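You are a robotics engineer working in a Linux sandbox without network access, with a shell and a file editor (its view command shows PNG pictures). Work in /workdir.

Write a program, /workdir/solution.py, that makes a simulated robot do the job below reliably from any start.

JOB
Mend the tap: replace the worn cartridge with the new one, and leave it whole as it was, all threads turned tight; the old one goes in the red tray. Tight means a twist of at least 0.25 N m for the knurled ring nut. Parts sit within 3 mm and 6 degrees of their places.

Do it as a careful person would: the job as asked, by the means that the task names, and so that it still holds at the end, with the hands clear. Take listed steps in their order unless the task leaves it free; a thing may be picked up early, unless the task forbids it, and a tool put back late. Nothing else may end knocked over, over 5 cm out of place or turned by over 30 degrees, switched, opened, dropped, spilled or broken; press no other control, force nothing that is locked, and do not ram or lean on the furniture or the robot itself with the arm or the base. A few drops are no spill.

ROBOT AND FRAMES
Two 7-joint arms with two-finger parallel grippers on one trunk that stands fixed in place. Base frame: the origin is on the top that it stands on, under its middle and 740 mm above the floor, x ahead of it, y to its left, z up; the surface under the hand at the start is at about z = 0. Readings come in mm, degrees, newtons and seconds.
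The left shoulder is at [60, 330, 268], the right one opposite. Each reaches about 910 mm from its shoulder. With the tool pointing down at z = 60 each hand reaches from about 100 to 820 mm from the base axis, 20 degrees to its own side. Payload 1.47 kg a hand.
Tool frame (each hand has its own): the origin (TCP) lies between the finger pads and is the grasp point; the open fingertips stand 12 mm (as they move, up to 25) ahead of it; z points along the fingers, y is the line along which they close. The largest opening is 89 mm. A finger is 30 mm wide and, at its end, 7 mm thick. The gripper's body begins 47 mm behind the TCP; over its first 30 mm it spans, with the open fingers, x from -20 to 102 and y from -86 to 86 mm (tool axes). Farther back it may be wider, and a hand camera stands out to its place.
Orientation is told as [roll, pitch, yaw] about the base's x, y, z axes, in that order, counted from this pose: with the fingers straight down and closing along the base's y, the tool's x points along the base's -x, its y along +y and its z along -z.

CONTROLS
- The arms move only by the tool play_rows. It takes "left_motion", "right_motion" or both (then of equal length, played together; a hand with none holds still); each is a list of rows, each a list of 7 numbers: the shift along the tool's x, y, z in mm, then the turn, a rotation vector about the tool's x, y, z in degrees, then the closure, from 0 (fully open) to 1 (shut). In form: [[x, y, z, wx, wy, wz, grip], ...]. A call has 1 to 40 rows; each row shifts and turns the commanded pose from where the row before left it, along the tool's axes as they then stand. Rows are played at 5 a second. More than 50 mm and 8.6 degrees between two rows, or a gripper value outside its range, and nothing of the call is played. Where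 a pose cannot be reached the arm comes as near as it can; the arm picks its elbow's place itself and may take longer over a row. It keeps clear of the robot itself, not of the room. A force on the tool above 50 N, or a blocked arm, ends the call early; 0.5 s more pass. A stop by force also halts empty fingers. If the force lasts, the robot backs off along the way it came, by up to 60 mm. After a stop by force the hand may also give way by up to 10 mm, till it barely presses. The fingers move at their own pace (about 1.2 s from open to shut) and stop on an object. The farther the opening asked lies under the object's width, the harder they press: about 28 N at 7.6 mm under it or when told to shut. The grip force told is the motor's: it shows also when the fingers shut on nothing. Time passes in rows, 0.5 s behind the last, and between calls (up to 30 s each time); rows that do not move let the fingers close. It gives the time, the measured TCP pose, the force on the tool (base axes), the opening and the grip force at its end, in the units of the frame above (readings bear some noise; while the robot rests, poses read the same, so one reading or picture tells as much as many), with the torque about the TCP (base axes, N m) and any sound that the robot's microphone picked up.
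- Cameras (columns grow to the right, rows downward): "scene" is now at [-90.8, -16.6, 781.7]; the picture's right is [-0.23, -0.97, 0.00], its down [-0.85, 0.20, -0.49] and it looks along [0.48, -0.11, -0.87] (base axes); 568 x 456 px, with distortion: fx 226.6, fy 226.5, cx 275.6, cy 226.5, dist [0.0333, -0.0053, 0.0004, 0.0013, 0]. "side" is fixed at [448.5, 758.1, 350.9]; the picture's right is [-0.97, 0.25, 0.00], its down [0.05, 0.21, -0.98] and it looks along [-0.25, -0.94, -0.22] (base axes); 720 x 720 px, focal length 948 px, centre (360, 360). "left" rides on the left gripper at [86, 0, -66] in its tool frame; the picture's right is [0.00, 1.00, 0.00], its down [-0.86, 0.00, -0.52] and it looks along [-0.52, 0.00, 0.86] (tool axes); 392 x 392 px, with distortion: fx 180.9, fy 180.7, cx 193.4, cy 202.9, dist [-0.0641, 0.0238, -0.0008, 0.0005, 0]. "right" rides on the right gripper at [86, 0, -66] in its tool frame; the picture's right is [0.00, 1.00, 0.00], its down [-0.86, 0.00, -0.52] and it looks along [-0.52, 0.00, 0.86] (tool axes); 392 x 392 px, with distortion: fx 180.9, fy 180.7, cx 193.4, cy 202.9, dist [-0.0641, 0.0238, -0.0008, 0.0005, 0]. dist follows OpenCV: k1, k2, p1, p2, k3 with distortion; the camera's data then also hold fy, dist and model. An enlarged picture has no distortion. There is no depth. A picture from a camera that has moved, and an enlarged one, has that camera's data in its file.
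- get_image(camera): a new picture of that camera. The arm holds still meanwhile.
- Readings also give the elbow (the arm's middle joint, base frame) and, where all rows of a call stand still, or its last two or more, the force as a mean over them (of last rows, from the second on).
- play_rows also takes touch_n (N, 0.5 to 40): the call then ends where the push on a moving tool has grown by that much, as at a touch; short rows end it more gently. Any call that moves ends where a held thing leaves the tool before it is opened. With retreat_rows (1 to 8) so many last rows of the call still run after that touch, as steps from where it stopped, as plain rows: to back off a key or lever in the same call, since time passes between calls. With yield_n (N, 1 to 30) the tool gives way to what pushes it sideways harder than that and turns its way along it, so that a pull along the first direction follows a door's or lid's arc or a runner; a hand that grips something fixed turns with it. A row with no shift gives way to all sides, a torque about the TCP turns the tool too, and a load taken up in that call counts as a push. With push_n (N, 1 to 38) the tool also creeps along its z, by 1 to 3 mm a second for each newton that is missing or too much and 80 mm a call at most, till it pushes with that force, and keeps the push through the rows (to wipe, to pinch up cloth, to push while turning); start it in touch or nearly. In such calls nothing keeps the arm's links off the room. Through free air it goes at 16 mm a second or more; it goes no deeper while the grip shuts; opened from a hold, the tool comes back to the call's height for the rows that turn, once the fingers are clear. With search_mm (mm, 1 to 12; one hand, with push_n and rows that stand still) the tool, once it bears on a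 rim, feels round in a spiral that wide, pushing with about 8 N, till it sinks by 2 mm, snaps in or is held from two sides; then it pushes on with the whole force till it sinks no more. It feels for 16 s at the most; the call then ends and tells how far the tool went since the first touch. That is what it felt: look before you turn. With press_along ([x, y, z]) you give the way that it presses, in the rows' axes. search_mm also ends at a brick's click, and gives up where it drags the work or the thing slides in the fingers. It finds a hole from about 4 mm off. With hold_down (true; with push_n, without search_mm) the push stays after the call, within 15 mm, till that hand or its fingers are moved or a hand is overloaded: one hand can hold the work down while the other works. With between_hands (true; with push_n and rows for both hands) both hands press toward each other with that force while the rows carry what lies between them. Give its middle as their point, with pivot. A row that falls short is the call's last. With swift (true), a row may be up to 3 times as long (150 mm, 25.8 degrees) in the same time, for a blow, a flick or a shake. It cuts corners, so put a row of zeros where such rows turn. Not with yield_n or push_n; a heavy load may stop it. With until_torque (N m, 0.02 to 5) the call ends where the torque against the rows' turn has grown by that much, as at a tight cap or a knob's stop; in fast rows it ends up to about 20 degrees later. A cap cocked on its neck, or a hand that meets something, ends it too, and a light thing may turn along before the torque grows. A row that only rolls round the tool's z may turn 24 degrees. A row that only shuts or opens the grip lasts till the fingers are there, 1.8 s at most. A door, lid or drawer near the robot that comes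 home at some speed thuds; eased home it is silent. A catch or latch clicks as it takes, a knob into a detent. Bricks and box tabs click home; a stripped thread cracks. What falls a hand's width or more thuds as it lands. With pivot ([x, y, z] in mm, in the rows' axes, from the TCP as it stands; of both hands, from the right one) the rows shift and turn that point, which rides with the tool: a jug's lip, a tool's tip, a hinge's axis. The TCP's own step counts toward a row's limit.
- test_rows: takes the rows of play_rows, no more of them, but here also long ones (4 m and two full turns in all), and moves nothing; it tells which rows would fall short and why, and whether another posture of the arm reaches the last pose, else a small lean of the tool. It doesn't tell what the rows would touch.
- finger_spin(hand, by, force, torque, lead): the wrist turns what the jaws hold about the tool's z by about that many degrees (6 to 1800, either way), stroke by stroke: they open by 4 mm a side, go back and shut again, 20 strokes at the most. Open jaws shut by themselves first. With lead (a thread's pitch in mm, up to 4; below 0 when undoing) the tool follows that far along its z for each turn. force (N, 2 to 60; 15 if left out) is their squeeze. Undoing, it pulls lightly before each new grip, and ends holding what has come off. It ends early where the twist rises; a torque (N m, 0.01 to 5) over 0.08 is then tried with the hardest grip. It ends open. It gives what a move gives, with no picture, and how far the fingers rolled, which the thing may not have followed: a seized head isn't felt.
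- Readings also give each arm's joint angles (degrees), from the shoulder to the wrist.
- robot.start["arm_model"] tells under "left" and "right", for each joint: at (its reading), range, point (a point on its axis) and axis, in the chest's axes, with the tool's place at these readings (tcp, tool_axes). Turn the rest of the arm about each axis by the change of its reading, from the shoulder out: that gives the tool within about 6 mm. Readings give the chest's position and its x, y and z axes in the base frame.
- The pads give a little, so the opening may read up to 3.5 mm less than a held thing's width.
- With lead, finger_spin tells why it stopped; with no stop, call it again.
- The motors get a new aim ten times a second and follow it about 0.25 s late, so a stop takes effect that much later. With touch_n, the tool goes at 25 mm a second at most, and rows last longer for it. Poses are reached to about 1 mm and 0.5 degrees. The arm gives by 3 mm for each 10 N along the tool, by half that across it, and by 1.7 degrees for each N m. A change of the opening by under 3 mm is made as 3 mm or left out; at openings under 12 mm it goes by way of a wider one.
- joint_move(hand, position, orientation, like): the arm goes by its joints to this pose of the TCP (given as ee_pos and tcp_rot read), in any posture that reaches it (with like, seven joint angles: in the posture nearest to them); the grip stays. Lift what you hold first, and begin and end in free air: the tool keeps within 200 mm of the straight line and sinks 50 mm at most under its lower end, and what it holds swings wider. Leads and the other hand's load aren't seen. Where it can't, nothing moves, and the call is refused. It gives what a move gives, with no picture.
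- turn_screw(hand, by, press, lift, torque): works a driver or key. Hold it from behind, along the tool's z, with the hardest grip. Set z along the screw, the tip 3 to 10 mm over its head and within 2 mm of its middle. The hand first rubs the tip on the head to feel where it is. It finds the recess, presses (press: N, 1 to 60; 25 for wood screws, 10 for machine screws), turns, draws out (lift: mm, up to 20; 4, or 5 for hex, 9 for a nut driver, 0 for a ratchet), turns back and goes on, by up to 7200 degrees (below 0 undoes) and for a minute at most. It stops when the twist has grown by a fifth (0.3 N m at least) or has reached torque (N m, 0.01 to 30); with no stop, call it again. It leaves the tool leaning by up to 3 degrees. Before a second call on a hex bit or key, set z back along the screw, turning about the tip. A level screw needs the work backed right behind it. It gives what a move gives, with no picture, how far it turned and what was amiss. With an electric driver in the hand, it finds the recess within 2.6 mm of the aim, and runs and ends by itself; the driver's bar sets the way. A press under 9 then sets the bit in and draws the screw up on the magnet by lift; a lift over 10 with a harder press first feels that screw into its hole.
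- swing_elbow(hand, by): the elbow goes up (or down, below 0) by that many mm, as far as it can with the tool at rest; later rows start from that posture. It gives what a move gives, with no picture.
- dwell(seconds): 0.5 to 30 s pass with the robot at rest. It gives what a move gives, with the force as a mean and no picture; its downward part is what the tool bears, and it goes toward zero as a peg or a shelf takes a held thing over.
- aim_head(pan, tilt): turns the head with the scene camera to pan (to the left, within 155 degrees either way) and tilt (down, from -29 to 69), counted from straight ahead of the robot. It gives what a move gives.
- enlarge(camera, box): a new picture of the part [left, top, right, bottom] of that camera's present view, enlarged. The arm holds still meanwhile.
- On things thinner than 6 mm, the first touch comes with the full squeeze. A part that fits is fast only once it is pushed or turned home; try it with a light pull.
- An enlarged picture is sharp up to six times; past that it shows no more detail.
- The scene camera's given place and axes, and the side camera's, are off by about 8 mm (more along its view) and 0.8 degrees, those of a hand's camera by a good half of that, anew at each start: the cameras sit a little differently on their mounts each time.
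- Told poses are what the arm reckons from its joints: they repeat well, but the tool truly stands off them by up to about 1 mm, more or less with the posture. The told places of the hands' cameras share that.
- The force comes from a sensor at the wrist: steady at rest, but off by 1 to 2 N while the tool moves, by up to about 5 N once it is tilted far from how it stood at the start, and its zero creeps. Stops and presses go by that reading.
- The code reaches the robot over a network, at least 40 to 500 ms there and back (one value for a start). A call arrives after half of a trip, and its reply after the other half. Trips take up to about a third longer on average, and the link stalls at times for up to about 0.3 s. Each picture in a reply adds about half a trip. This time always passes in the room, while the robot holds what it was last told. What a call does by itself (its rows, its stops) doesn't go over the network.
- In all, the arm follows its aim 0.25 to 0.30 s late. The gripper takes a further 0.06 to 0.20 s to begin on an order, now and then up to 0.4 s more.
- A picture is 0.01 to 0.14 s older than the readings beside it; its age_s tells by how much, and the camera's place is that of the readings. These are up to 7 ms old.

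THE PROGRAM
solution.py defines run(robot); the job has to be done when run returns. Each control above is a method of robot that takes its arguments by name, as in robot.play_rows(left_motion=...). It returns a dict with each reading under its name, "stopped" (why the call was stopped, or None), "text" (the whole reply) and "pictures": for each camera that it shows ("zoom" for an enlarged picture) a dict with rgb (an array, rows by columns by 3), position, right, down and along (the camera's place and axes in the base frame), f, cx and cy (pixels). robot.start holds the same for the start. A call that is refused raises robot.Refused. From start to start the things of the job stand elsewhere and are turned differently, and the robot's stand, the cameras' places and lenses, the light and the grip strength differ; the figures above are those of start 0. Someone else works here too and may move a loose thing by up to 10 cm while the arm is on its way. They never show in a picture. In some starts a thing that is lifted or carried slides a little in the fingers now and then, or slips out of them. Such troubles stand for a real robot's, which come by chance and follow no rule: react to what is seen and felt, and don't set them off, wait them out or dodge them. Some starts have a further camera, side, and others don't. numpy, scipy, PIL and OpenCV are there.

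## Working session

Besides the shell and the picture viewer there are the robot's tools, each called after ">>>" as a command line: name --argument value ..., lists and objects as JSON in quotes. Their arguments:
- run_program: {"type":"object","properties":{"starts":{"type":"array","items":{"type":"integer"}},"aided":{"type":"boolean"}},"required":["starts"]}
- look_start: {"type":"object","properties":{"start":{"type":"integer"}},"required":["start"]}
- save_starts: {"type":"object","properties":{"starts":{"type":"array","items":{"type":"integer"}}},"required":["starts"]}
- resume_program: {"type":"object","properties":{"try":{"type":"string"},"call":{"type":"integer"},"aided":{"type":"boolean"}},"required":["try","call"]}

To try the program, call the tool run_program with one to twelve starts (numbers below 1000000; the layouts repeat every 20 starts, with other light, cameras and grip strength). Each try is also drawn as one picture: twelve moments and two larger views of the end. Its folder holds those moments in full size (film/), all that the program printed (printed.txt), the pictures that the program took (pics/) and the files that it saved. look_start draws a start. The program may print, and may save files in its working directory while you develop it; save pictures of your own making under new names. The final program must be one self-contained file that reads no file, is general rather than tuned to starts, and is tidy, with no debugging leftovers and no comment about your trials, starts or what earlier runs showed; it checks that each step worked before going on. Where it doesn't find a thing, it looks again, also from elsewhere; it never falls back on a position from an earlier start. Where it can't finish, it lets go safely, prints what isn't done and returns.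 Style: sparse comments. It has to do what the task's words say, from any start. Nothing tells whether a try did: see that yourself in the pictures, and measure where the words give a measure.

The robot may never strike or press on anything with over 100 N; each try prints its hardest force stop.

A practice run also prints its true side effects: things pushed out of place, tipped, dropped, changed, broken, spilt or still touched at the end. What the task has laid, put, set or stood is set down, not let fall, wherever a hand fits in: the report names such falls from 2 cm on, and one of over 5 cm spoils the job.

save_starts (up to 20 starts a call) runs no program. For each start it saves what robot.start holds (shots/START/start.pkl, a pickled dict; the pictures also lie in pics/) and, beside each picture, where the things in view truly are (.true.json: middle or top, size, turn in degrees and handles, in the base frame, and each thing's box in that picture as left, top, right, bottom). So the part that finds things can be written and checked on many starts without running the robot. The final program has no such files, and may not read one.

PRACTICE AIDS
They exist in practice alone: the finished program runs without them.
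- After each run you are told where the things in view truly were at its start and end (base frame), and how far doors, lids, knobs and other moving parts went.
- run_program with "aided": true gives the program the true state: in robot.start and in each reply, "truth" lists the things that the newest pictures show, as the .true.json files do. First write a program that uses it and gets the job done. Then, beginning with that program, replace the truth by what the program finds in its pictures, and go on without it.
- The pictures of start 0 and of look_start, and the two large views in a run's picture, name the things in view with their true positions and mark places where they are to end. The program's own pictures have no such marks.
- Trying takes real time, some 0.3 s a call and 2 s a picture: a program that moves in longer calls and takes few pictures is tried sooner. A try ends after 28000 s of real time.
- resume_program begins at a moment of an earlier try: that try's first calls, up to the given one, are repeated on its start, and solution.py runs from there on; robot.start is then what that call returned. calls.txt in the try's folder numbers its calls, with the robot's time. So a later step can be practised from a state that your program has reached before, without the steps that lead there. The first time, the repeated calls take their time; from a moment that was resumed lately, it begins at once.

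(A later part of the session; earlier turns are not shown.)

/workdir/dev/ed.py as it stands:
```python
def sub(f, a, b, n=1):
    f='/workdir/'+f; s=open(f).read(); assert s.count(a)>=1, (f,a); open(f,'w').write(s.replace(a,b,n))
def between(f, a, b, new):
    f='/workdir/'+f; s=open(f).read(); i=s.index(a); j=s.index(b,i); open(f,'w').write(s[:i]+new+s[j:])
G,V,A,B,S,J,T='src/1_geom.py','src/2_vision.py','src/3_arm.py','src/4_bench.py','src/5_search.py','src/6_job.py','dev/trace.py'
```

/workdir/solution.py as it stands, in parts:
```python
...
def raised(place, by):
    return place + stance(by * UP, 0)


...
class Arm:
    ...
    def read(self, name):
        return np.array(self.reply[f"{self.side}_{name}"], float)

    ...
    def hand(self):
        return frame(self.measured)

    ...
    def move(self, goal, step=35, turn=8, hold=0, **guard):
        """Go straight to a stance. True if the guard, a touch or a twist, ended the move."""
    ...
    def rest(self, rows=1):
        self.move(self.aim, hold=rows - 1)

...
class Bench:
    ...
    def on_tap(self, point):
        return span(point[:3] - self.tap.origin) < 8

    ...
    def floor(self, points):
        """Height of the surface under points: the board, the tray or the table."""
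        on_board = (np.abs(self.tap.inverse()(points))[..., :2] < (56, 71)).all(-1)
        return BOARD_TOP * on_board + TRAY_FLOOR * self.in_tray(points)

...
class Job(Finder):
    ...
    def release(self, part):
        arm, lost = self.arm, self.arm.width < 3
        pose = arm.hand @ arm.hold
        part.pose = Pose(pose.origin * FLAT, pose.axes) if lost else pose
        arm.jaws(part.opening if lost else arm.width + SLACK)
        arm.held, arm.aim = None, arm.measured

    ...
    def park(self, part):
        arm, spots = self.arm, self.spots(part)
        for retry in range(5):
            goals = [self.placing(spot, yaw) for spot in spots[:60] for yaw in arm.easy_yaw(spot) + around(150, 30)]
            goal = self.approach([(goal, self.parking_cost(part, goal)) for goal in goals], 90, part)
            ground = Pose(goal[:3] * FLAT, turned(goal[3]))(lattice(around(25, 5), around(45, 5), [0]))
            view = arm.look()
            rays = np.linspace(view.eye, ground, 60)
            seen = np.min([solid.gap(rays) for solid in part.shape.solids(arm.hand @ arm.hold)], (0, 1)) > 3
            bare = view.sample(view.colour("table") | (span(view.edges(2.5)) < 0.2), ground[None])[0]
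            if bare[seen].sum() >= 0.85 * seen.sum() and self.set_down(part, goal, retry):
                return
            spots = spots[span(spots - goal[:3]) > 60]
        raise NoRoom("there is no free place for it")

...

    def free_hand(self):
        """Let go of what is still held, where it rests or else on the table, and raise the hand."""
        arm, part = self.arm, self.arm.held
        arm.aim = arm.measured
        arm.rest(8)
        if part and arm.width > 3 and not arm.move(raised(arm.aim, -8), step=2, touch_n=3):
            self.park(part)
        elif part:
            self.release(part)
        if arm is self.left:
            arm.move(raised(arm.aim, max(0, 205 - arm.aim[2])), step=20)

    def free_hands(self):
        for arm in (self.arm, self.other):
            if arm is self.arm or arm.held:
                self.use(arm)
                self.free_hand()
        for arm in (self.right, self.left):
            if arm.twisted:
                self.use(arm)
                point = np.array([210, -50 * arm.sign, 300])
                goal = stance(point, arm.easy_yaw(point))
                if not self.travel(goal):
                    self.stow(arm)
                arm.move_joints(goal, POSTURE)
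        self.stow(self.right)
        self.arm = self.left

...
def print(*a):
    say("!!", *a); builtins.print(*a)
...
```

View /tmp/a.png

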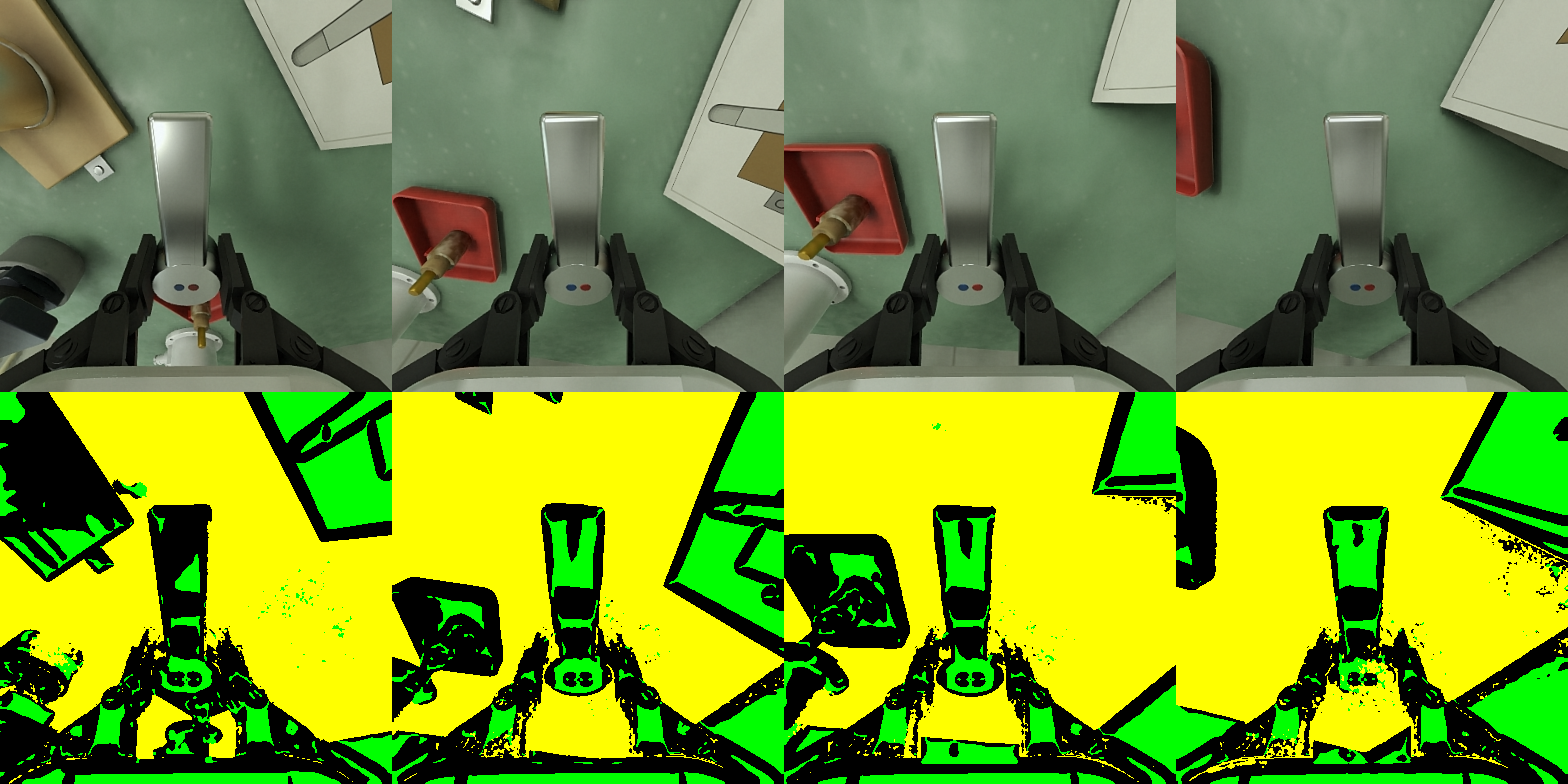

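```bash
cd /workdir && python3 - <<'E'
exec(open('/workdir/dev/ed.py').read())
sub(J,'arm.hand @ arm.hold)], (0, 1)) > 3','arm.hand @ arm.hold)], (0, 1)) > 7')
between(J,'    def free_hand(self):','    def free_hands(self):','''    def is_resting(self, part):
        """Whether the held part is over the tap or close to the ground, and bears on it when lowered a little."""
        arm = self.arm
        skin = (arm.hand @ arm.hold)(part.shape.skin)
        low = self.on_tap(arm.aim) or (skin[:, 2] - self.floor(skin)).min() < 25
        return low and arm.move(raised(arm.aim, -8), step=2, touch_n=3)

    def free_hand(self):
        """Let go of what is still held, where it rests or else on the table, and raise the hand."""
        arm, part = self.arm, self.arm.held
        arm.aim = arm.measured
        arm.rest(8)
        if part and arm.width > 3 and not self.is_resting(part):
            self.park(part)
        elif part:
            self.release(part)
        if arm is self.left:
            arm.move(raised(arm.aim, max(0, 205 - arm.aim[2])), step=20)

''')
E
./mk; awk 'length>120' solution.py; python3 -m pyflakes solution.py 2>&1 | head; python3 - <<'E'
import ast,re,collections
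s=open('/workdir/solution.py').read(); t=ast.parse(s)
names=[n.name for n in ast.walk(t) if isinstance(n,(ast.FunctionDef,ast.ClassDef))]
for n in t.body:
    if isinstance(n,ast.Assign): names+=[x.id for g in n.targets for x in ast.walk(g) if isinstance(x,ast.Name)]
names+=[n.attr for n in ast.walk(t) if isinstance(n,ast.Attribute) and isinstance(n.ctx,ast.Store)]
print([n for n in set(names) if len(re.findall(r'\b'+n+r'\b',s))<2])
for f in ast.walk(t):
    if isinstance(f,ast.FunctionDef):
        st={x.id for x in ast.walk(f) if isinstance(x,ast.Name) and isinstance(x.ctx,ast.Store)}|{a.arg for a in f.args.args}
        ld={x.id for x in ast.walk(f) if isinstance(x,ast.Name) and isinstance(x.ctx,ast.Load)}
        if st-ld-{'_','self'}: print(f.name,st-ld-{'_','self'})
E
grep -n "#" solution.py | cut -c1-150
```

```text
python3.13: No module named pyflakes
['__call__', 'run', '__matmul__']
33:# Geometry
184:# Vision
360:# Arms. A stance is a hand's place with its yaw, pitch and roll; the yaw counts whole turns of the wrist.
361:# A hand's frame is its tool frame turned upright, so that its camera stands out along -x.
366:FOREARM = ((76, 0, 0), (76, -45, 0), (76, -90, 0), (130, 0, 30), (180, 0, 60))  # from the wrist, x to the shoulder
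367:ELBOW, ELBOW_ROOM = (430, 0, 0), 45  # likewise, with the hand high
431:        self.blocks = []  # where the wrist was when the arm could not go on
432:        self.wall = -np.inf  # y of a wall to its right
593:# The bench
595:CEILING = 330  # keeps the wrist under the wall shelf
603:BACK_WALL, SIDE_WALL = 450, 685  # room behind the tap and to its right
638:        self.snags = []  # where the fingertips met something unknown
868:# Finding a part that has fallen or has been moved
977:# The job
980:PERCHED = 78  # a part whose foot is higher than this is on the tap
981:LEANS = (0, 22, -22, 40)  # a pitch above 0 lifts the camera
1077:            # One view tells depth poorly, so the height is drawn toward the expected one.
```

>>> run_program --starts '[301,302,303,304,305,306,307,308,309,310,311,312]'

```text
start 301: the program ran to its end; ended at 734 s after 479 calls; force stops 0; side effects: none; picture: runs/059_start301/film.png
truly, at the start (base frame, mm): new cartridge middle [393.0, 35.0, 39.0], turned 47.0 degrees; chrome dome middle [220.0, 150.0, 122.0], turned -90.0 degrees; mixer lever middle [186.0, 150.0, 158.0], turned -90.0 degrees; worn cartridge middle [218.0, 150.0, 121.0], turned -90.0 degrees; scrap top [272.0, -191.0, 4.0], turned -107.0 degrees; leaflet middle [462.0, 320.0, 133.0], turned -106.0 degrees; red tray middle [272.0, -191.0, 13.0], turned -107.0 degrees
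truly, at the end (base frame, mm): new cartridge middle [218.0, 150.0, 121.0], turned -91.0 degrees; chrome dome middle [220.0, 150.0, 122.0], turned -84.0 degrees; mixer lever middle [186.0, 151.0, 158.0], turned -91.0 degrees; worn cartridge middle [270.0, -193.0, 43.0], turned -83.0 degrees; scrap top [272.0, -191.0, 4.0], turned -107.0 degrees; red tray middle [272.0, -191.0, 13.0], turned -107.0 degrees
ring nut: it is not held as it should be

start 302: the program ran to its end; ended at 830 s after 444 calls; force stops 0; side effects: none; picture: runs/059_start302/film.png
truly, at the start (base frame, mm): new cartridge middle [202.0, -15.0, 39.0], turned 87.0 degrees; chrome dome middle [170.0, 200.0, 122.0], turned -90.0 degrees; mixer lever middle [136.0, 200.0, 158.0], turned -90.0 degrees; scrap top [173.0, -155.0, 4.0], turned -76.0 degrees; leaflet middle [414.0, 230.0, 133.0], turned -89.0 degrees; contact glue tube middle [490.0, 710.0, 75.0], turned -99.0 degrees; red tray middle [173.0, -155.0, 13.0], turned -76.0 degrees
truly, at the end (base frame, mm): new cartridge middle [168.0, 200.0, 121.0], turned -91.0 degrees; chrome dome middle [170.0, 200.0, 122.0], turned -90.0 degrees; mixer lever middle [137.0, 201.0, 158.0], turned -92.0 degrees; worn cartridge middle [173.0, -161.0, 43.0], turned -122.0 degrees; scrap top [173.0, -155.0, 4.0], turned -76.0 degrees; red tray middle [173.0, -155.0, 13.0], turned -76.0 degrees

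start 303: the program ran to its end; ended at 836 s after 469 calls; force stops 0; side effects: none; picture: runs/059_start303/film.png
truly, at the start (base frame, mm): new cartridge middle [249.0, 61.0, 39.0], turned -167.0 degrees; chrome dome middle [170.0, 150.0, 122.0], turned -90.0 degrees; mixer lever middle [136.0, 150.0, 158.0], turned -90.0 degrees; worn cartridge middle [168.0, 150.0, 121.0], turned -90.0 degrees; scrap top [257.0, -53.0, 4.0], turned -102.0 degrees; leaflet middle [445.0, 312.0, 133.0], turned -70.0 degrees; red tray middle [257.0, -53.0, 13.0], turned -102.0 degrees
truly, at the end (base frame, mm): new cartridge middle [168.0, 150.0, 121.0], turned -91.0 degrees; chrome dome middle [170.0, 150.0, 122.0], turned -89.0 degrees; mixer lever middle [136.0, 150.0, 158.0], turned -89.0 degrees; worn cartridge middle [257.0, -57.0, 43.0], turned -62.0 degrees; scrap top [257.0, -53.0, 4.0], turned -102.0 degrees; red tray middle [257.0, -53.0, 13.0], turned -102.0 degrees

start 304: the program ran to its end; ended at 654 s after 425 calls; force stops 0; side effects: none; picture: runs/059_start304/film.png
truly, at the start (base frame, mm): new cartridge middle [249.0, 113.0, 39.0], turned 60.0 degrees; chrome dome middle [320.0, 50.0, 122.0], turned -90.0 degrees; mixer lever middle [286.0, 50.0, 158.0], turned -90.0 degrees; worn cartridge middle [318.0, 50.0, 121.0], turned -90.0 degrees; scrap top [386.0, -154.0, 4.0], turned -135.0 degrees; red tray middle [386.0, -154.0, 13.0], turned -135.0 degrees
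truly, at the end (base frame, mm): new cartridge middle [319.0, 50.0, 121.0], turned -91.0 degrees; chrome dome middle [320.0, 50.0, 122.0], turned -90.0 degrees; mixer lever middle [287.0, 49.0, 158.0], turned -89.0 degrees; worn cartridge middle [386.0, -158.0, 43.0], turned -101.0 degrees; scrap top [386.0, -154.0, 4.0], turned -135.0 degrees; red tray middle [386.0, -154.0, 13.0], turned -135.0 degrees; leaflet middle [631.0, 95.0, 133.0], turned -100.0 degrees

start 305: the program ran to its end; ended at 688 s after 463 calls; force stops 0; side effects: none; picture: runs/059_start305/film.png
truly, at the start (base frame, mm): new cartridge middle [218.0, 40.0, 39.0], turned -81.0 degrees; chrome dome middle [170.0, 150.0, 122.0], turned -90.0 degrees; mixer lever middle [136.0, 150.0, 158.0], turned -90.0 degrees; worn cartridge middle [168.0, 150.0, 121.0], turned -90.0 degrees; scrap top [188.0, -78.0, 4.0], turned -126.0 degrees; leaflet middle [435.0, 241.0, 133.0], turned -76.0 degrees; contact glue tube middle [490.0, 660.0, 75.0], turned -99.0 degrees; red tray middle [188.0, -78.0, 13.0], turned -126.0 degrees
truly, at the end (base frame, mm): new cartridge middle [169.0, 150.0, 121.0], turned -91.0 degrees; chrome dome middle [170.0, 150.0, 122.0], turned -91.0 degrees; mixer lever middle [137.0, 150.0, 158.0], turned -89.0 degrees; worn cartridge middle [187.0, -81.0, 43.0], turned -104.0 degrees; scrap top [188.0, -78.0, 4.0], turned -126.0 degrees; red tray middle [188.0, -78.0, 13.0], turned -126.0 degrees

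start 306: the program ran to its end; ended at 1138 s after 653 calls; force stops 0; side effects: none; picture: runs/059_start306/film.png
truly, at the start (base frame, mm): new cartridge middle [293.0, -21.0, 39.0], turned -7.0 degrees; chrome dome middle [220.0, 150.0, 122.0], turned -90.0 degrees; mixer lever middle [186.0, 150.0, 158.0], turned -90.0 degrees; worn cartridge middle [218.0, 150.0, 121.0], turned -90.0 degrees; scrap top [277.0, -179.0, 4.0], turned -69.0 degrees; leaflet middle [492.0, 273.0, 133.0], turned -74.0 degrees; red tray middle [277.0, -179.0, 13.0], turned -69.0 degrees
truly, at the end (base frame, mm): new cartridge middle [219.0, 150.0, 121.0], turned -90.0 degrees; chrome dome middle [220.0, 150.0, 122.0], turned -99.0 degrees; mixer lever middle [187.0, 150.0, 158.0], turned -90.0 degrees; worn cartridge middle [286.0, -182.0, 43.0], turned 138.0 degrees; scrap top [278.0, -179.0, 4.0], turned -69.0 degrees; red tray middle [278.0, -179.0, 13.0], turned -69.0 degrees
worn cartridge: stopped in row 6 (left hand): the held thing left the tool; the commanded pose is now the measured one
worn cartridge: stopped in row 11 (left hand): the held thing left the tool; the commanded pose is now the measured one

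start 307: the program ran to its end; ended at 730 s after 814 calls; force stops 0; side effects: none; picture: runs/059_start307/film.png
truly, at the start (base frame, mm): new cartridge middle [267.0, 181.0, 39.0], turned -100.0 degrees; chrome dome middle [170.0, 150.0, 122.0], turned -90.0 degrees; mixer lever middle [136.0, 150.0, 158.0], turned -90.0 degrees; worn cartridge middle [168.0, 150.0, 121.0], turned -90.0 degrees; scrap top [52.0, -175.0, 4.0], turned -61.0 degrees; leaflet middle [504.0, 131.0, 133.0], turned -88.0 degrees; contact glue tube middle [490.0, 660.0, 75.0], turned -99.0 degrees
truly, at the end (base frame, mm): new cartridge middle [169.0, 150.0, 121.0], turned -91.0 degrees; chrome dome middle [170.0, 150.0, 122.0], turned -91.0 degrees; mixer lever middle [136.0, 150.0, 158.0], turned -90.0 degrees; worn cartridge middle [52.0, -142.0, 43.0], turned 6.0 degrees; scrap top [52.0, -175.0, 4.0], turned -61.0 degrees; red tray middle [52.0, -175.0, 13.0], turned -61.0 degrees

start 308: the program ran to its end; ended at 1400 s after 838 calls; force stops 0; side effects: none; picture: runs/059_start308/film.png
truly, at the start (base frame, mm): new cartridge middle [165.0, 115.0, 39.0], turned -72.0 degrees; chrome dome middle [270.0, 250.0, 122.0], turned -90.0 degrees; mixer lever middle [236.0, 250.0, 158.0], turned -90.0 degrees; worn cartridge middle [268.0, 250.0, 121.0], turned -90.0 degrees; scrap top [357.0, 55.0, 4.0], turned -83.0 degrees; red tray middle [357.0, 55.0, 13.0], turned -83.0 degrees
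truly, at the end (base frame, mm): new cartridge middle [269.0, 250.0, 121.0], turned -90.0 degrees; chrome dome middle [270.0, 250.0, 122.0], turned -94.0 degrees; mixer lever middle [237.0, 250.0, 158.0], turned -91.0 degrees; worn cartridge middle [357.0, 55.0, 43.0], turned -88.0 degrees; scrap top [357.0, 55.0, 4.0], turned -83.0 degrees; red tray middle [357.0, 55.0, 13.0], turned -83.0 degrees; leaflet middle [512.0, 395.0, 133.0], turned -87.0 degrees
new cartridge: it is not home
new cartridge: it does not go on
new cartridge: stopped in row 5 (left hand): the held thing left the tool; the commanded pose is now the measured one
ring nut: stopped in row 6 (left hand): the held thing left the tool; the commanded pose is now the measured one

start 309: the program ran to its end; ended at 759 s after 464 calls; force stops 0; side effects: none; picture: runs/059_start309/film.png
truly, at the start (base frame, mm): new cartridge middle [257.0, 39.0, 39.0], turned -165.0 degrees; chrome dome middle [320.0, 150.0, 122.0], turned -90.0 degrees; mixer lever middle [286.0, 150.0, 158.0], turned -90.0 degrees; worn cartridge middle [318.0, 150.0, 121.0], turned -90.0 degrees; scrap top [264.0, -150.0, 4.0], turned -85.0 degrees; leaflet middle [561.0, 299.0, 133.0], turned -107.0 degrees; red tray middle [264.0, -150.0, 13.0], turned -85.0 degrees
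truly, at the end (base frame, mm): new cartridge middle [318.0, 150.0, 121.0], turned -91.0 degrees; chrome dome middle [320.0, 150.0, 122.0], turned -89.0 degrees; mixer lever middle [286.0, 151.0, 158.0], turned -91.0 degrees; worn cartridge middle [264.0, -154.0, 43.0], turned -98.0 degrees; scrap top [264.0, -150.0, 4.0], turned -85.0 degrees; red tray middle [264.0, -150.0, 13.0], turned -85.0 degrees
ring nut: stopped in row 9 (left hand): the held thing left the tool; the commanded pose is now the measured one

start 310: the program ran to its end; ended at 697 s after 469 calls; force stops 0; side effects: none; picture: runs/059_start310/film.png
truly, at the start (base frame, mm): new cartridge middle [319.0, 210.0, 39.0], turned 103.0 degrees; chrome dome middle [220.0, 200.0, 122.0], turned -90.0 degrees; mixer lever middle [186.0, 200.0, 158.0], turned -90.0 degrees; worn cartridge middle [218.0, 200.0, 121.0], turned -90.0 degrees; scrap top [165.0, -12.0, 4.0], turned -103.0 degrees; leaflet middle [512.0, 223.0, 133.0], turned -85.0 degrees; contact glue tube middle [540.0, 710.0, 75.0], turned -99.0 degrees; red tray middle [165.0, -12.0, 13.0], turned -103.0 degrees
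truly, at the end (base frame, mm): new cartridge middle [218.0, 200.0, 121.0], turned -91.0 degrees; chrome dome middle [220.0, 200.0, 122.0], turned -89.0 degrees; mixer lever middle [186.0, 200.0, 158.0], turned -90.0 degrees; worn cartridge middle [161.0, -14.0, 43.0], turned -88.0 degrees; scrap top [165.0, -12.0, 4.0], turned -103.0 degrees; red tray middle [165.0, -12.0, 13.0], turned -103.0 degrees

start 311: the program ran to its end; ended at 632 s after 426 calls; force stops 0; side effects: none; picture: runs/059_start311/film.png
truly, at the start (base frame, mm): new cartridge middle [353.0, 4.0, 39.0], turned -16.0 degrees; chrome dome middle [270.0, 100.0, 122.0], turned -90.0 degrees; mixer lever middle [236.0, 100.0, 158.0], turned -90.0 degrees; worn cartridge middle [268.0, 100.0, 121.0], turned -90.0 degrees; scrap top [339.0, -123.0, 4.0], turned 143.0 degrees; leaflet middle [536.0, 139.0, 133.0], turned -90.0 degrees; red tray middle [339.0, -123.0, 13.0], turned 143.0 degrees
truly, at the end (base frame, mm): new cartridge middle [269.0, 100.0, 121.0], turned -90.0 degrees; chrome dome middle [270.0, 100.0, 122.0], turned -91.0 degrees; mixer lever middle [237.0, 100.0, 158.0], turned -90.0 degrees; worn cartridge middle [342.0, -123.0, 43.0], turned -163.0 degrees; scrap top [339.0, -123.0, 4.0], turned 143.0 degrees; red tray middle [339.0, -123.0, 13.0], turned 143.0 degrees; leaflet middle [536.0, 139.0, 133.0], turned -90.0 degrees

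start 312: the program ran to its end; ended at 715 s after 460 calls; force stops 0; side effects: none; picture: runs/059_start312/film.png
truly, at the start (base frame, mm): new cartridge middle [191.0, -41.0, 39.0], turned 149.0 degrees; chrome dome middle [170.0, 100.0, 122.0], turned -90.0 degrees; mixer lever middle [136.0, 100.0, 158.0], turned -90.0 degrees; worn cartridge middle [168.0, 100.0, 121.0], turned -90.0 degrees; scrap top [142.0, -165.0, 4.0], turned -109.0 degrees; leaflet middle [386.0, 137.0, 133.0], turned -72.0 degrees; red tray middle [142.0, -165.0, 13.0], turned -109.0 degrees
truly, at the end (base frame, mm): new cartridge middle [168.0, 100.0, 121.0], turned -91.0 degrees; chrome dome middle [170.0, 100.0, 122.0], turned -89.0 degrees; mixer lever middle [137.0, 100.0, 158.0], turned -89.0 degrees; worn cartridge middle [139.0, -167.0, 43.0], turned -81.0 degrees; scrap top [142.0, -165.0, 4.0], turned -109.0 degrees; red tray middle [142.0, -165.0, 13.0], turned -109.0 degrees; leaflet middle [386.0, 137.0, 133.0], turned -72.0 degrees
```

```bash
cd /workdir && cp solution.py /tmp/final_059.py && cp -r src /tmp/src_059 && python3 - <<'E'
from PIL import Image
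import numpy as np
ims=[Image.open(f'runs/059_start{s}/film.png').convert('RGB') for s in range(301,313)]
print(ims[0].size)
t=[np.array(i.crop((0,600,1280,1000)).resize((640,200))) for i in ims]
Image.fromarray(np.vstack([np.hstack(t[k:k+2]) for k in range(0,12,2)])).save('/tmp/a.png')
E
ls runs/059_start308/pics | grep png | wc -l; ls runs/059_start308/pics | grep png | sed -n 20,60p | tr '\n' ' '; grep -n "get_image\|enlarge" runs/059_start308/calls.txt | sed -n 18,60p | cut -d: -f2 | tr '\n' ';'
```

```text
(1280, 1000)
78
136_zoom.png 217_zoom.png 221_left.png 227_zoom.png 249_zoom.png 255_left.png 260_zoom.png 267_zoom.png 268_zoom.png 272_zoom.png 279_zoom.png 287_zoom.png 342_zoom.png 346_zoom.png 366_zoom.png 373_zoom.png 409_left.png 414_zoom.png 421_left.png 422_zoom.png 427_zoom.png 432_zoom.png 433_zoom.png 438_zoom.png 445_zoom.png 458_left.png 459_zoom.png 463_zoom.png 464_zoom.png 468_zoom.png 559_right.png 567_zoom.png 589_left.png 590_zoom.png 596_zoom.png 601_zoom.png 602_zoom.png 606_zoom.png 613_zoom.png 619_zoom.png 668_zoom.png 186 333.4 s get_image;191 343.9 s enlarge;212 377.4 s enlarge;217 385.4 s get_image;222 396.0 s enlarge;228 403.4 s enlarge;229 404.0 s enlarge;233 408.6 s enlarge;240 420.5 s enlarge;247 431.2 s enlarge;299 510.7 s enlarge;303 516.4 s enlarge;322 549.6 s enlarge;328 561.4 s enlarge;362 616.8 s get_image;367 627.4 s enlarge;374 634.7 s get_image;375 635.3 s enlarge;380 642.4 s enlarge;384 652.2 s enlarge;385 652.8 s enlarge;390 661.4 s enlarge;397 673.6 s enlarge;409 692.4 s get_image;410 693.0 s enlarge;414 698.6 s enlarge;415 704.0 s enlarge;419 709.7 s enlarge;507 837.2 s get_image;514 849.4 s enlarge;536 881.2 s get_image;537 881.7 s enlarge;542 889.0 s enlarge;547 900.7 s enlarge;548 901.2 s enlarge;552 905.5 s enlarge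;559 917.4 s enlarge;565 926.5 s enlarge;612 997.5 s enlarge;617 1009.2 s enlarge;633 1038.3 s get_image;634 1038.8 s enlarge;639 1046.0 s enlarge;
```

View /tmp/a.png

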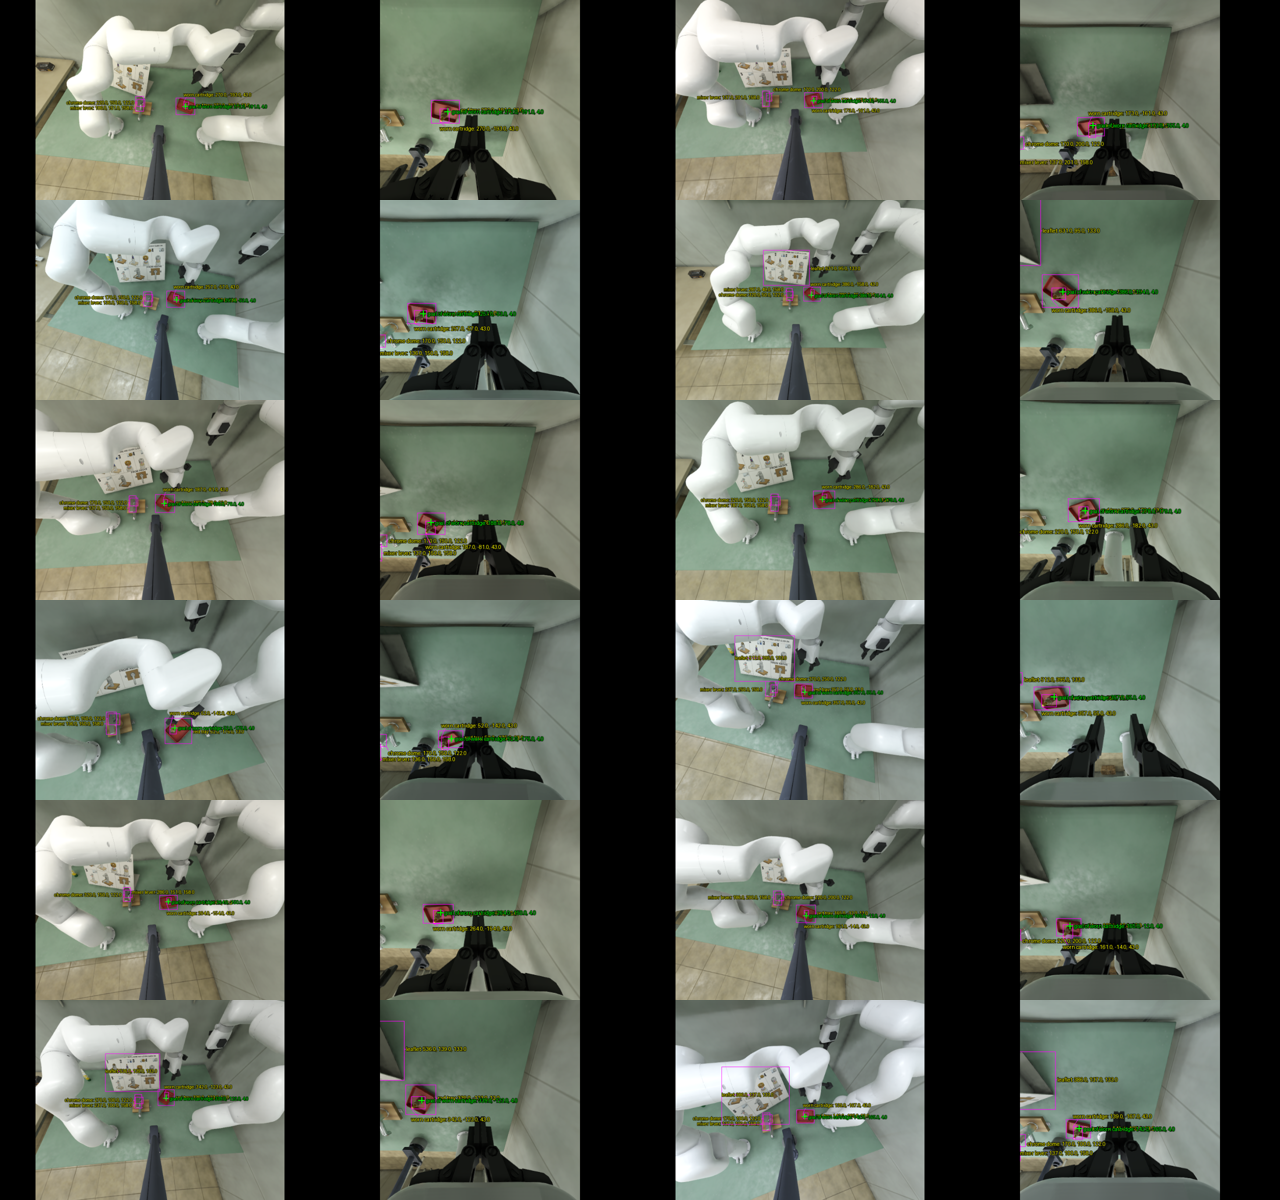

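```bash
cd /workdir && python3 - <<'E'
from PIL import Image, ImageDraw
import numpy as np
t=[]
for n in (267,268,272,279,287,342,346,366,373,613,619,668):
    i=Image.open(f'runs/059_start308/pics/{n}_zoom.png').convert('RGB').resize((380,380)); ImageDraw.Draw(i).text((5,5),str(n),fill=(255,255,0)); t.append(np.array(i))
Image.fromarray(np.vstack([np.hstack(t[k:k+4]) for k in range(0,12,4)])).save('/tmp/a.png')
E
sed -n 245,300p runs/059_start308/calls.txt | awk '{printf "%s:%s:%s ", $1,$2,substr($4,1,4)}'
```

```text
245:429.5:play 246:430.8:play 247:431.2:enla 248:432.6:play 249:433.9:play 250:435.9:play 251:437.4:play 252:438.9:play 253:440.5:play 254:442.0:play 255:443.5:play 256:445.0:play 257:446.5:play 258:448.0:play 259:449.5:play 260:451.0:play 261:452.6:play 262:454.0:play 263:455.4:play 264:457.0:play 265:458.5:play 266:460.0:play 267:461.5:play 268:462.9:play 269:464.4:play 270:465.8:play 271:467.3:play 272:468.8:play 273:470.1:play 274:472.0:play 275:473.5:play 276:474.8:play 277:476.1:play 278:478.2:play 279:480.2:play 280:482.2:play 281:483.7:play 282:485.2:play 283:486.6:play 284:488.2:play 285:489.7:play 286:491.2:play 287:492.6:play 288:493.7:play 289:496.2:play 290:498.7:play 291:499.8:play 292:500.2:test 293:501.5:play 294:501.9:test 295:503.1:play 296:507.8:play 297:509.0:swin 298:510.3:play 299:510.7:enla 300:511.2:test 
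```

View /tmp/a.png

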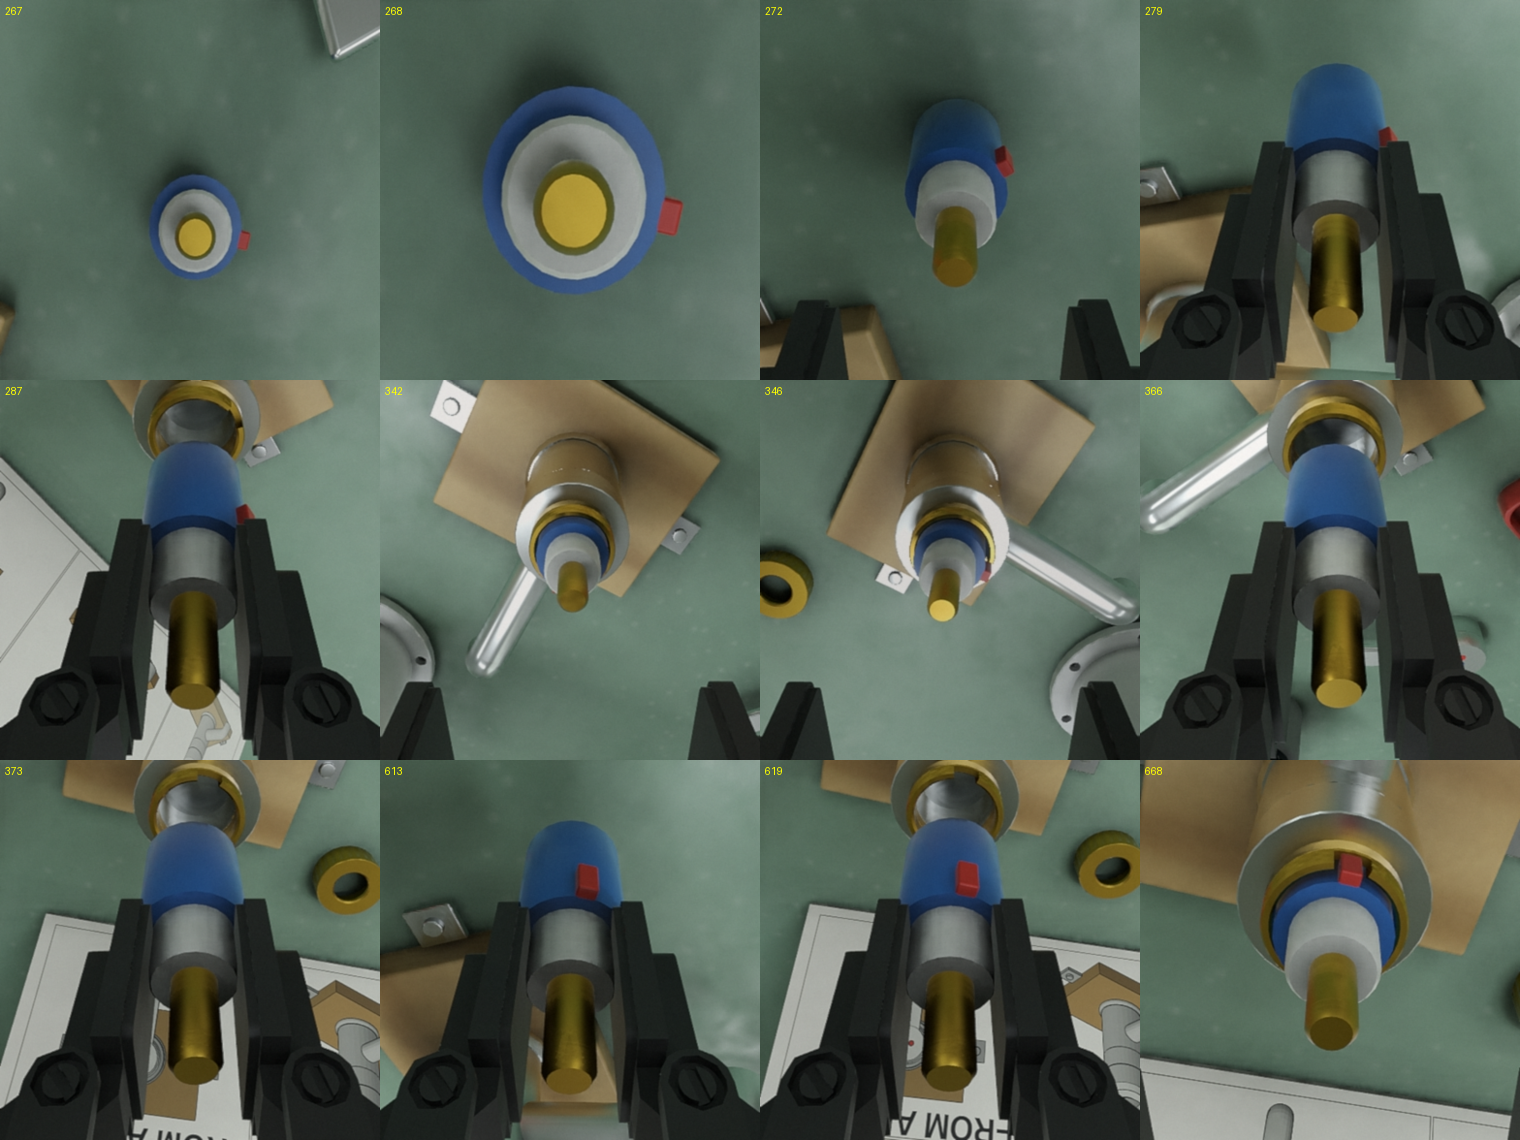

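```bash
cd /workdir && cat > solution.py <<'E'
def run(robot):
    r=robot.get_image(camera="left")
    print(r["left_ee_pos"], r["left_tcp_rot"], r["left_contact_force"], r["left_gripper_width"])
    for t in r["truth"]:
        if 'new' in t['name']: print(t)
E
```

```text
(no output)
```

>>> resume_program --try "059_start308" --call 233 --aided true

```text
start 308: the program crashed; ended at 409 s after 1 calls; force stops 0; side effects: none; picture: runs/060_start308/film.png
truly, at the start (base frame, mm): new cartridge middle [165.0, 115.0, 39.0], turned -72.0 degrees; chrome dome middle [270.0, 250.0, 122.0], turned -90.0 degrees; mixer lever middle [236.0, 250.0, 158.0], turned -90.0 degrees; worn cartridge middle [268.0, 250.0, 121.0], turned -90.0 degrees; scrap top [357.0, 55.0, 4.0], turned -83.0 degrees; red tray middle [357.0, 55.0, 13.0], turned -83.0 degrees
truly, at the end (base frame, mm): new cartridge middle [165.0, 115.0, 39.0], turned -72.0 degrees; chrome dome middle [492.0, 75.0, 17.0], turned -106.0 degrees; mixer lever middle [189.0, 17.0, 14.0], turned -125.0 degrees; worn cartridge middle [357.0, 55.0, 43.0], turned -88.0 degrees; scrap top [357.0, 55.0, 4.0], turned -83.0 degrees; red tray middle [357.0, 55.0, 13.0], turned -83.0 degrees; leaflet middle [512.0, 395.0, 133.0], turned -87.0 degrees
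Traceback (most recent call last):
  File "solution.py", line 3, in run
    print(r["left_ee_pos"], r["left_tcp_rot"], r["left_contact_force"], r["left_gripper_width"])
          ~^^^^^^^^^^^^^^^
KeyError: 'left_ee_pos'
```

>>> resume_program --try "059_start308" --call 240 --aided true

```text
start 308: the program crashed; ended at 421 s after 1 calls; force stops 0; side effects: tp cartridge is still touched; picture: runs/061_start308/film.png
truly, at the start (base frame, mm): new cartridge middle [165.0, 115.0, 39.0], turned -72.0 degrees; chrome dome middle [270.0, 250.0, 122.0], turned -90.0 degrees; mixer lever middle [236.0, 250.0, 158.0], turned -90.0 degrees; worn cartridge middle [268.0, 250.0, 121.0], turned -90.0 degrees; scrap top [357.0, 55.0, 4.0], turned -83.0 degrees; red tray middle [357.0, 55.0, 13.0], turned -83.0 degrees
truly, at the end (base frame, mm): new cartridge middle [164.0, 116.0, 79.0], turned -72.0 degrees; knurled ring nut middle [339.0, 376.0, 9.0], turned 150.0 degrees; chrome dome middle [492.0, 75.0, 17.0], turned -106.0 degrees; mixer lever middle [189.0, 17.0, 14.0], turned -125.0 degrees; worn cartridge middle [357.0, 55.0, 43.0], turned -88.0 degrees; scrap top [357.0, 55.0, 4.0], turned -83.0 degrees; red tray middle [357.0, 55.0, 13.0], turned -83.0 degrees; leaflet middle [512.0, 395.0, 133.0], turned -87.0 degrees
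Traceback (most recent call last):
  File "solution.py", line 3, in run
    print(r["left_ee_pos"], r["left_tcp_rot"], r["left_contact_force"], r["left_gripper_width"])
          ~^^^^^^^^^^^^^^^
KeyError: 'left_ee_pos'
```

>>> resume_program --try "059_start308" --call 249 --aided true

```text
start 308: the program crashed; ended at 435 s after 1 calls; force stops 0; side effects: tp cartridge is still touched; picture: runs/062_start308/film.png
truly, at the start (base frame, mm): new cartridge middle [165.0, 115.0, 39.0], turned -72.0 degrees; chrome dome middle [270.0, 250.0, 122.0], turned -90.0 degrees; mixer lever middle [236.0, 250.0, 158.0], turned -90.0 degrees; worn cartridge middle [268.0, 250.0, 121.0], turned -90.0 degrees; scrap top [357.0, 55.0, 4.0], turned -83.0 degrees; red tray middle [357.0, 55.0, 13.0], turned -83.0 degrees
truly, at the end (base frame, mm): new cartridge middle [269.0, 249.0, 164.0], turned -89.0 degrees; knurled ring nut middle [339.0, 376.0, 9.0], turned 150.0 degrees; chrome dome middle [492.0, 75.0, 17.0], turned -106.0 degrees; mixer lever middle [189.0, 17.0, 14.0], turned -125.0 degrees; worn cartridge middle [357.0, 55.0, 43.0], turned -88.0 degrees; scrap top [357.0, 55.0, 4.0], turned -83.0 degrees; red tray middle [357.0, 55.0, 13.0], turned -83.0 degrees; leaflet middle [512.0, 395.0, 133.0], turned -87.0 degrees
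Traceback (most recent call last):
  File "solution.py", line 3, in run
    print(r["left_ee_pos"], r["left_tcp_rot"], r["left_contact_force"], r["left_gripper_width"])
          ~^^^^^^^^^^^^^^^
KeyError: 'left_ee_pos'
```

>>> resume_program --try "059_start308" --call 272 --aided true

```text
start 308: the program crashed; ended at 470 s after 1 calls; force stops 0; side effects: tp cartridge is still touched; picture: runs/063_start308/film.png
truly, at the start (base frame, mm): new cartridge middle [165.0, 115.0, 39.0], turned -72.0 degrees; chrome dome middle [270.0, 250.0, 122.0], turned -90.0 degrees; mixer lever middle [236.0, 250.0, 158.0], turned -90.0 degrees; worn cartridge middle [268.0, 250.0, 121.0], turned -90.0 degrees; scrap top [357.0, 55.0, 4.0], turned -83.0 degrees; red tray middle [357.0, 55.0, 13.0], turned -83.0 degrees
truly, at the end (base frame, mm): new cartridge middle [269.0, 250.0, 121.0], turned -90.0 degrees; knurled ring nut middle [339.0, 376.0, 9.0], turned 150.0 degrees; chrome dome middle [492.0, 75.0, 17.0], turned -106.0 degrees; mixer lever middle [189.0, 17.0, 14.0], turned -125.0 degrees; worn cartridge middle [357.0, 55.0, 43.0], turned -88.0 degrees; scrap top [357.0, 55.0, 4.0], turned -83.0 degrees; red tray middle [357.0, 55.0, 13.0], turned -83.0 degrees; leaflet middle [512.0, 395.0, 133.0], turned -87.0 degrees
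Traceback (most recent call last):
  File "solution.py", line 3, in run
    print(r["left_ee_pos"], r["left_tcp_rot"], r["left_contact_force"], r["left_gripper_width"])
          ~^^^^^^^^^^^^^^^
KeyError: 'left_ee_pos'
```

```bash
cd /workdir && cat > solution.py <<'E'
from PIL import Image
def run(robot):
    r=robot.start
    print(r["left_ee_pos"], r["left_tcp_rot"], r["left_contact_force"], r["left_gripper_width"], r["text"].split("\n")[-3:])
    Image.fromarray(robot.enlarge(camera="left",box=[133,190,253,310])["pictures"]["zoom"]["rgb"]).save("probe.png")
E
```

```text
(no output)
```

>>> resume_program --try "059_start308" --call 280 --aided true

```text
start 308: the program ran to its end; ended at 484 s after 1 calls; force stops 0; side effects: tp cartridge is still touched; picture: runs/064_start308/film.png
truly, at the start (base frame, mm): new cartridge middle [165.0, 115.0, 39.0], turned -72.0 degrees; chrome dome middle [270.0, 250.0, 122.0], turned -90.0 degrees; mixer lever middle [236.0, 250.0, 158.0], turned -90.0 degrees; worn cartridge middle [268.0, 250.0, 121.0], turned -90.0 degrees; scrap top [357.0, 55.0, 4.0], turned -83.0 degrees; red tray middle [357.0, 55.0, 13.0], turned -83.0 degrees
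truly, at the end (base frame, mm): new cartridge middle [269.0, 250.0, 124.0], turned -90.0 degrees; knurled ring nut middle [339.0, 376.0, 9.0], turned 150.0 degrees; chrome dome middle [492.0, 75.0, 17.0], turned -106.0 degrees; mixer lever middle [189.0, 17.0, 14.0], turned -125.0 degrees; worn cartridge middle [357.0, 55.0, 43.0], turned -88.0 degrees; scrap top [357.0, 55.0, 4.0], turned -83.0 degrees; red tray middle [357.0, 55.0, 13.0], turned -83.0 degrees; leaflet middle [512.0, 395.0, 133.0], turned -87.0 degrees
[270.6, 249.8, 186.9] [0.0, -0.2, 59.9] [-0.8, 0.3, 2.4] 0.0 ['chest position: [-0.1, 0.2, 267.9]', 'chest axes: [[1.0, 0.0, 0.0], [0.0, 1.0, 0.0], [0.0, 0.0, 1.0]]', 'head pan, tilt: [13.4, 63.6]']
```

>>> resume_program --try "059_start308" --call 286 --aided true

```text
start 308: the program ran to its end; ended at 493 s after 1 calls; force stops 0; side effects: tp cartridge is still touched; picture: runs/065_start308/film.png
truly, at the start (base frame, mm): new cartridge middle [165.0, 115.0, 39.0], turned -72.0 degrees; chrome dome middle [270.0, 250.0, 122.0], turned -90.0 degrees; mixer lever middle [236.0, 250.0, 158.0], turned -90.0 degrees; worn cartridge middle [268.0, 250.0, 121.0], turned -90.0 degrees; scrap top [357.0, 55.0, 4.0], turned -83.0 degrees; red tray middle [357.0, 55.0, 13.0], turned -83.0 degrees
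truly, at the end (base frame, mm): new cartridge middle [269.0, 250.0, 121.0], turned -90.0 degrees; knurled ring nut middle [339.0, 376.0, 9.0], turned 150.0 degrees; chrome dome middle [492.0, 75.0, 17.0], turned -106.0 degrees; mixer lever middle [189.0, 17.0, 14.0], turned -125.0 degrees; worn cartridge middle [357.0, 55.0, 43.0], turned -88.0 degrees; scrap top [357.0, 55.0, 4.0], turned -83.0 degrees; red tray middle [357.0, 55.0, 13.0], turned -83.0 degrees; leaflet middle [512.0, 395.0, 133.0], turned -87.0 degrees
[270.4, 249.5, 184.6] [-0.4, -0.2, 59.9] [-6.5, 3.1, 22.2] 0.0 ['chest position: [-0.2, 0.2, 267.9]', 'chest axes: [[1.0, 0.0, 0.0002], [0.0, 1.0, 0.0002], [-0.0002, -0.0002, 1.0]]', 'head pan, tilt: [13.4, 63.6]']
```

>>> resume_program --try "059_start308" --call 287 --aided true

```text
start 308: the program ran to its end; ended at 494 s after 1 calls; force stops 0; side effects: none; picture: runs/066_start308/film.png
truly, at the start (base frame, mm): new cartridge middle [165.0, 115.0, 39.0], turned -72.0 degrees; chrome dome middle [270.0, 250.0, 122.0], turned -90.0 degrees; mixer lever middle [236.0, 250.0, 158.0], turned -90.0 degrees; worn cartridge middle [268.0, 250.0, 121.0], turned -90.0 degrees; scrap top [357.0, 55.0, 4.0], turned -83.0 degrees; red tray middle [357.0, 55.0, 13.0], turned -83.0 degrees
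truly, at the end (base frame, mm): new cartridge middle [269.0, 250.0, 121.0], turned -90.0 degrees; knurled ring nut middle [339.0, 376.0, 9.0], turned 150.0 degrees; chrome dome middle [492.0, 75.0, 17.0], turned -106.0 degrees; mixer lever middle [189.0, 17.0, 14.0], turned -125.0 degrees; worn cartridge middle [357.0, 55.0, 43.0], turned -88.0 degrees; scrap top [357.0, 55.0, 4.0], turned -83.0 degrees; red tray middle [357.0, 55.0, 13.0], turned -83.0 degrees; leaflet middle [512.0, 395.0, 133.0], turned -87.0 degrees
[270.4, 249.3, 196.4] [0.1, -0.2, 59.9] [0.0, 0.2, -0.7] 4.0 ['chest axes: [[1.0, 0.0, 0.0], [0.0, 1.0, 0.0], [0.0, 0.0, 1.0]]', 'head pan, tilt: [13.4, 63.6]', 'stopped in row 3 (left hand): the held thing left the tool; the commanded pose is now the measured one']
```

>>> resume_program --try "059_start308" --call 290 --aided true

```text
start 308: the program ran to its end; ended at 500 s after 1 calls; force stops 0; side effects: none; picture: runs/067_start308/film.png
truly, at the start (base frame, mm): new cartridge middle [165.0, 115.0, 39.0], turned -72.0 degrees; chrome dome middle [270.0, 250.0, 122.0], turned -90.0 degrees; mixer lever middle [236.0, 250.0, 158.0], turned -90.0 degrees; worn cartridge middle [268.0, 250.0, 121.0], turned -90.0 degrees; scrap top [357.0, 55.0, 4.0], turned -83.0 degrees; red tray middle [357.0, 55.0, 13.0], turned -83.0 degrees
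truly, at the end (base frame, mm): new cartridge middle [269.0, 250.0, 121.0], turned -90.0 degrees; knurled ring nut middle [339.0, 376.0, 9.0], turned 150.0 degrees; chrome dome middle [492.0, 75.0, 17.0], turned -106.0 degrees; mixer lever middle [189.0, 17.0, 14.0], turned -125.0 degrees; worn cartridge middle [357.0, 55.0, 43.0], turned -88.0 degrees; scrap top [357.0, 55.0, 4.0], turned -83.0 degrees; red tray middle [357.0, 55.0, 13.0], turned -83.0 degrees; leaflet middle [512.0, 395.0, 133.0], turned -87.0 degrees
[270.3, 249.5, 197.1] [-0.1, 0.0, 60.0] [0.2, 0.3, -0.6] 60.4 ['chest position: [-0.1, 0.2, 267.9]', 'chest axes: [[1.0, 0.0, 0.0], [0.0, 1.0, 0.0], [0.0, 0.0, 1.0]]', 'head pan, tilt: [13.4, 63.6]']
```

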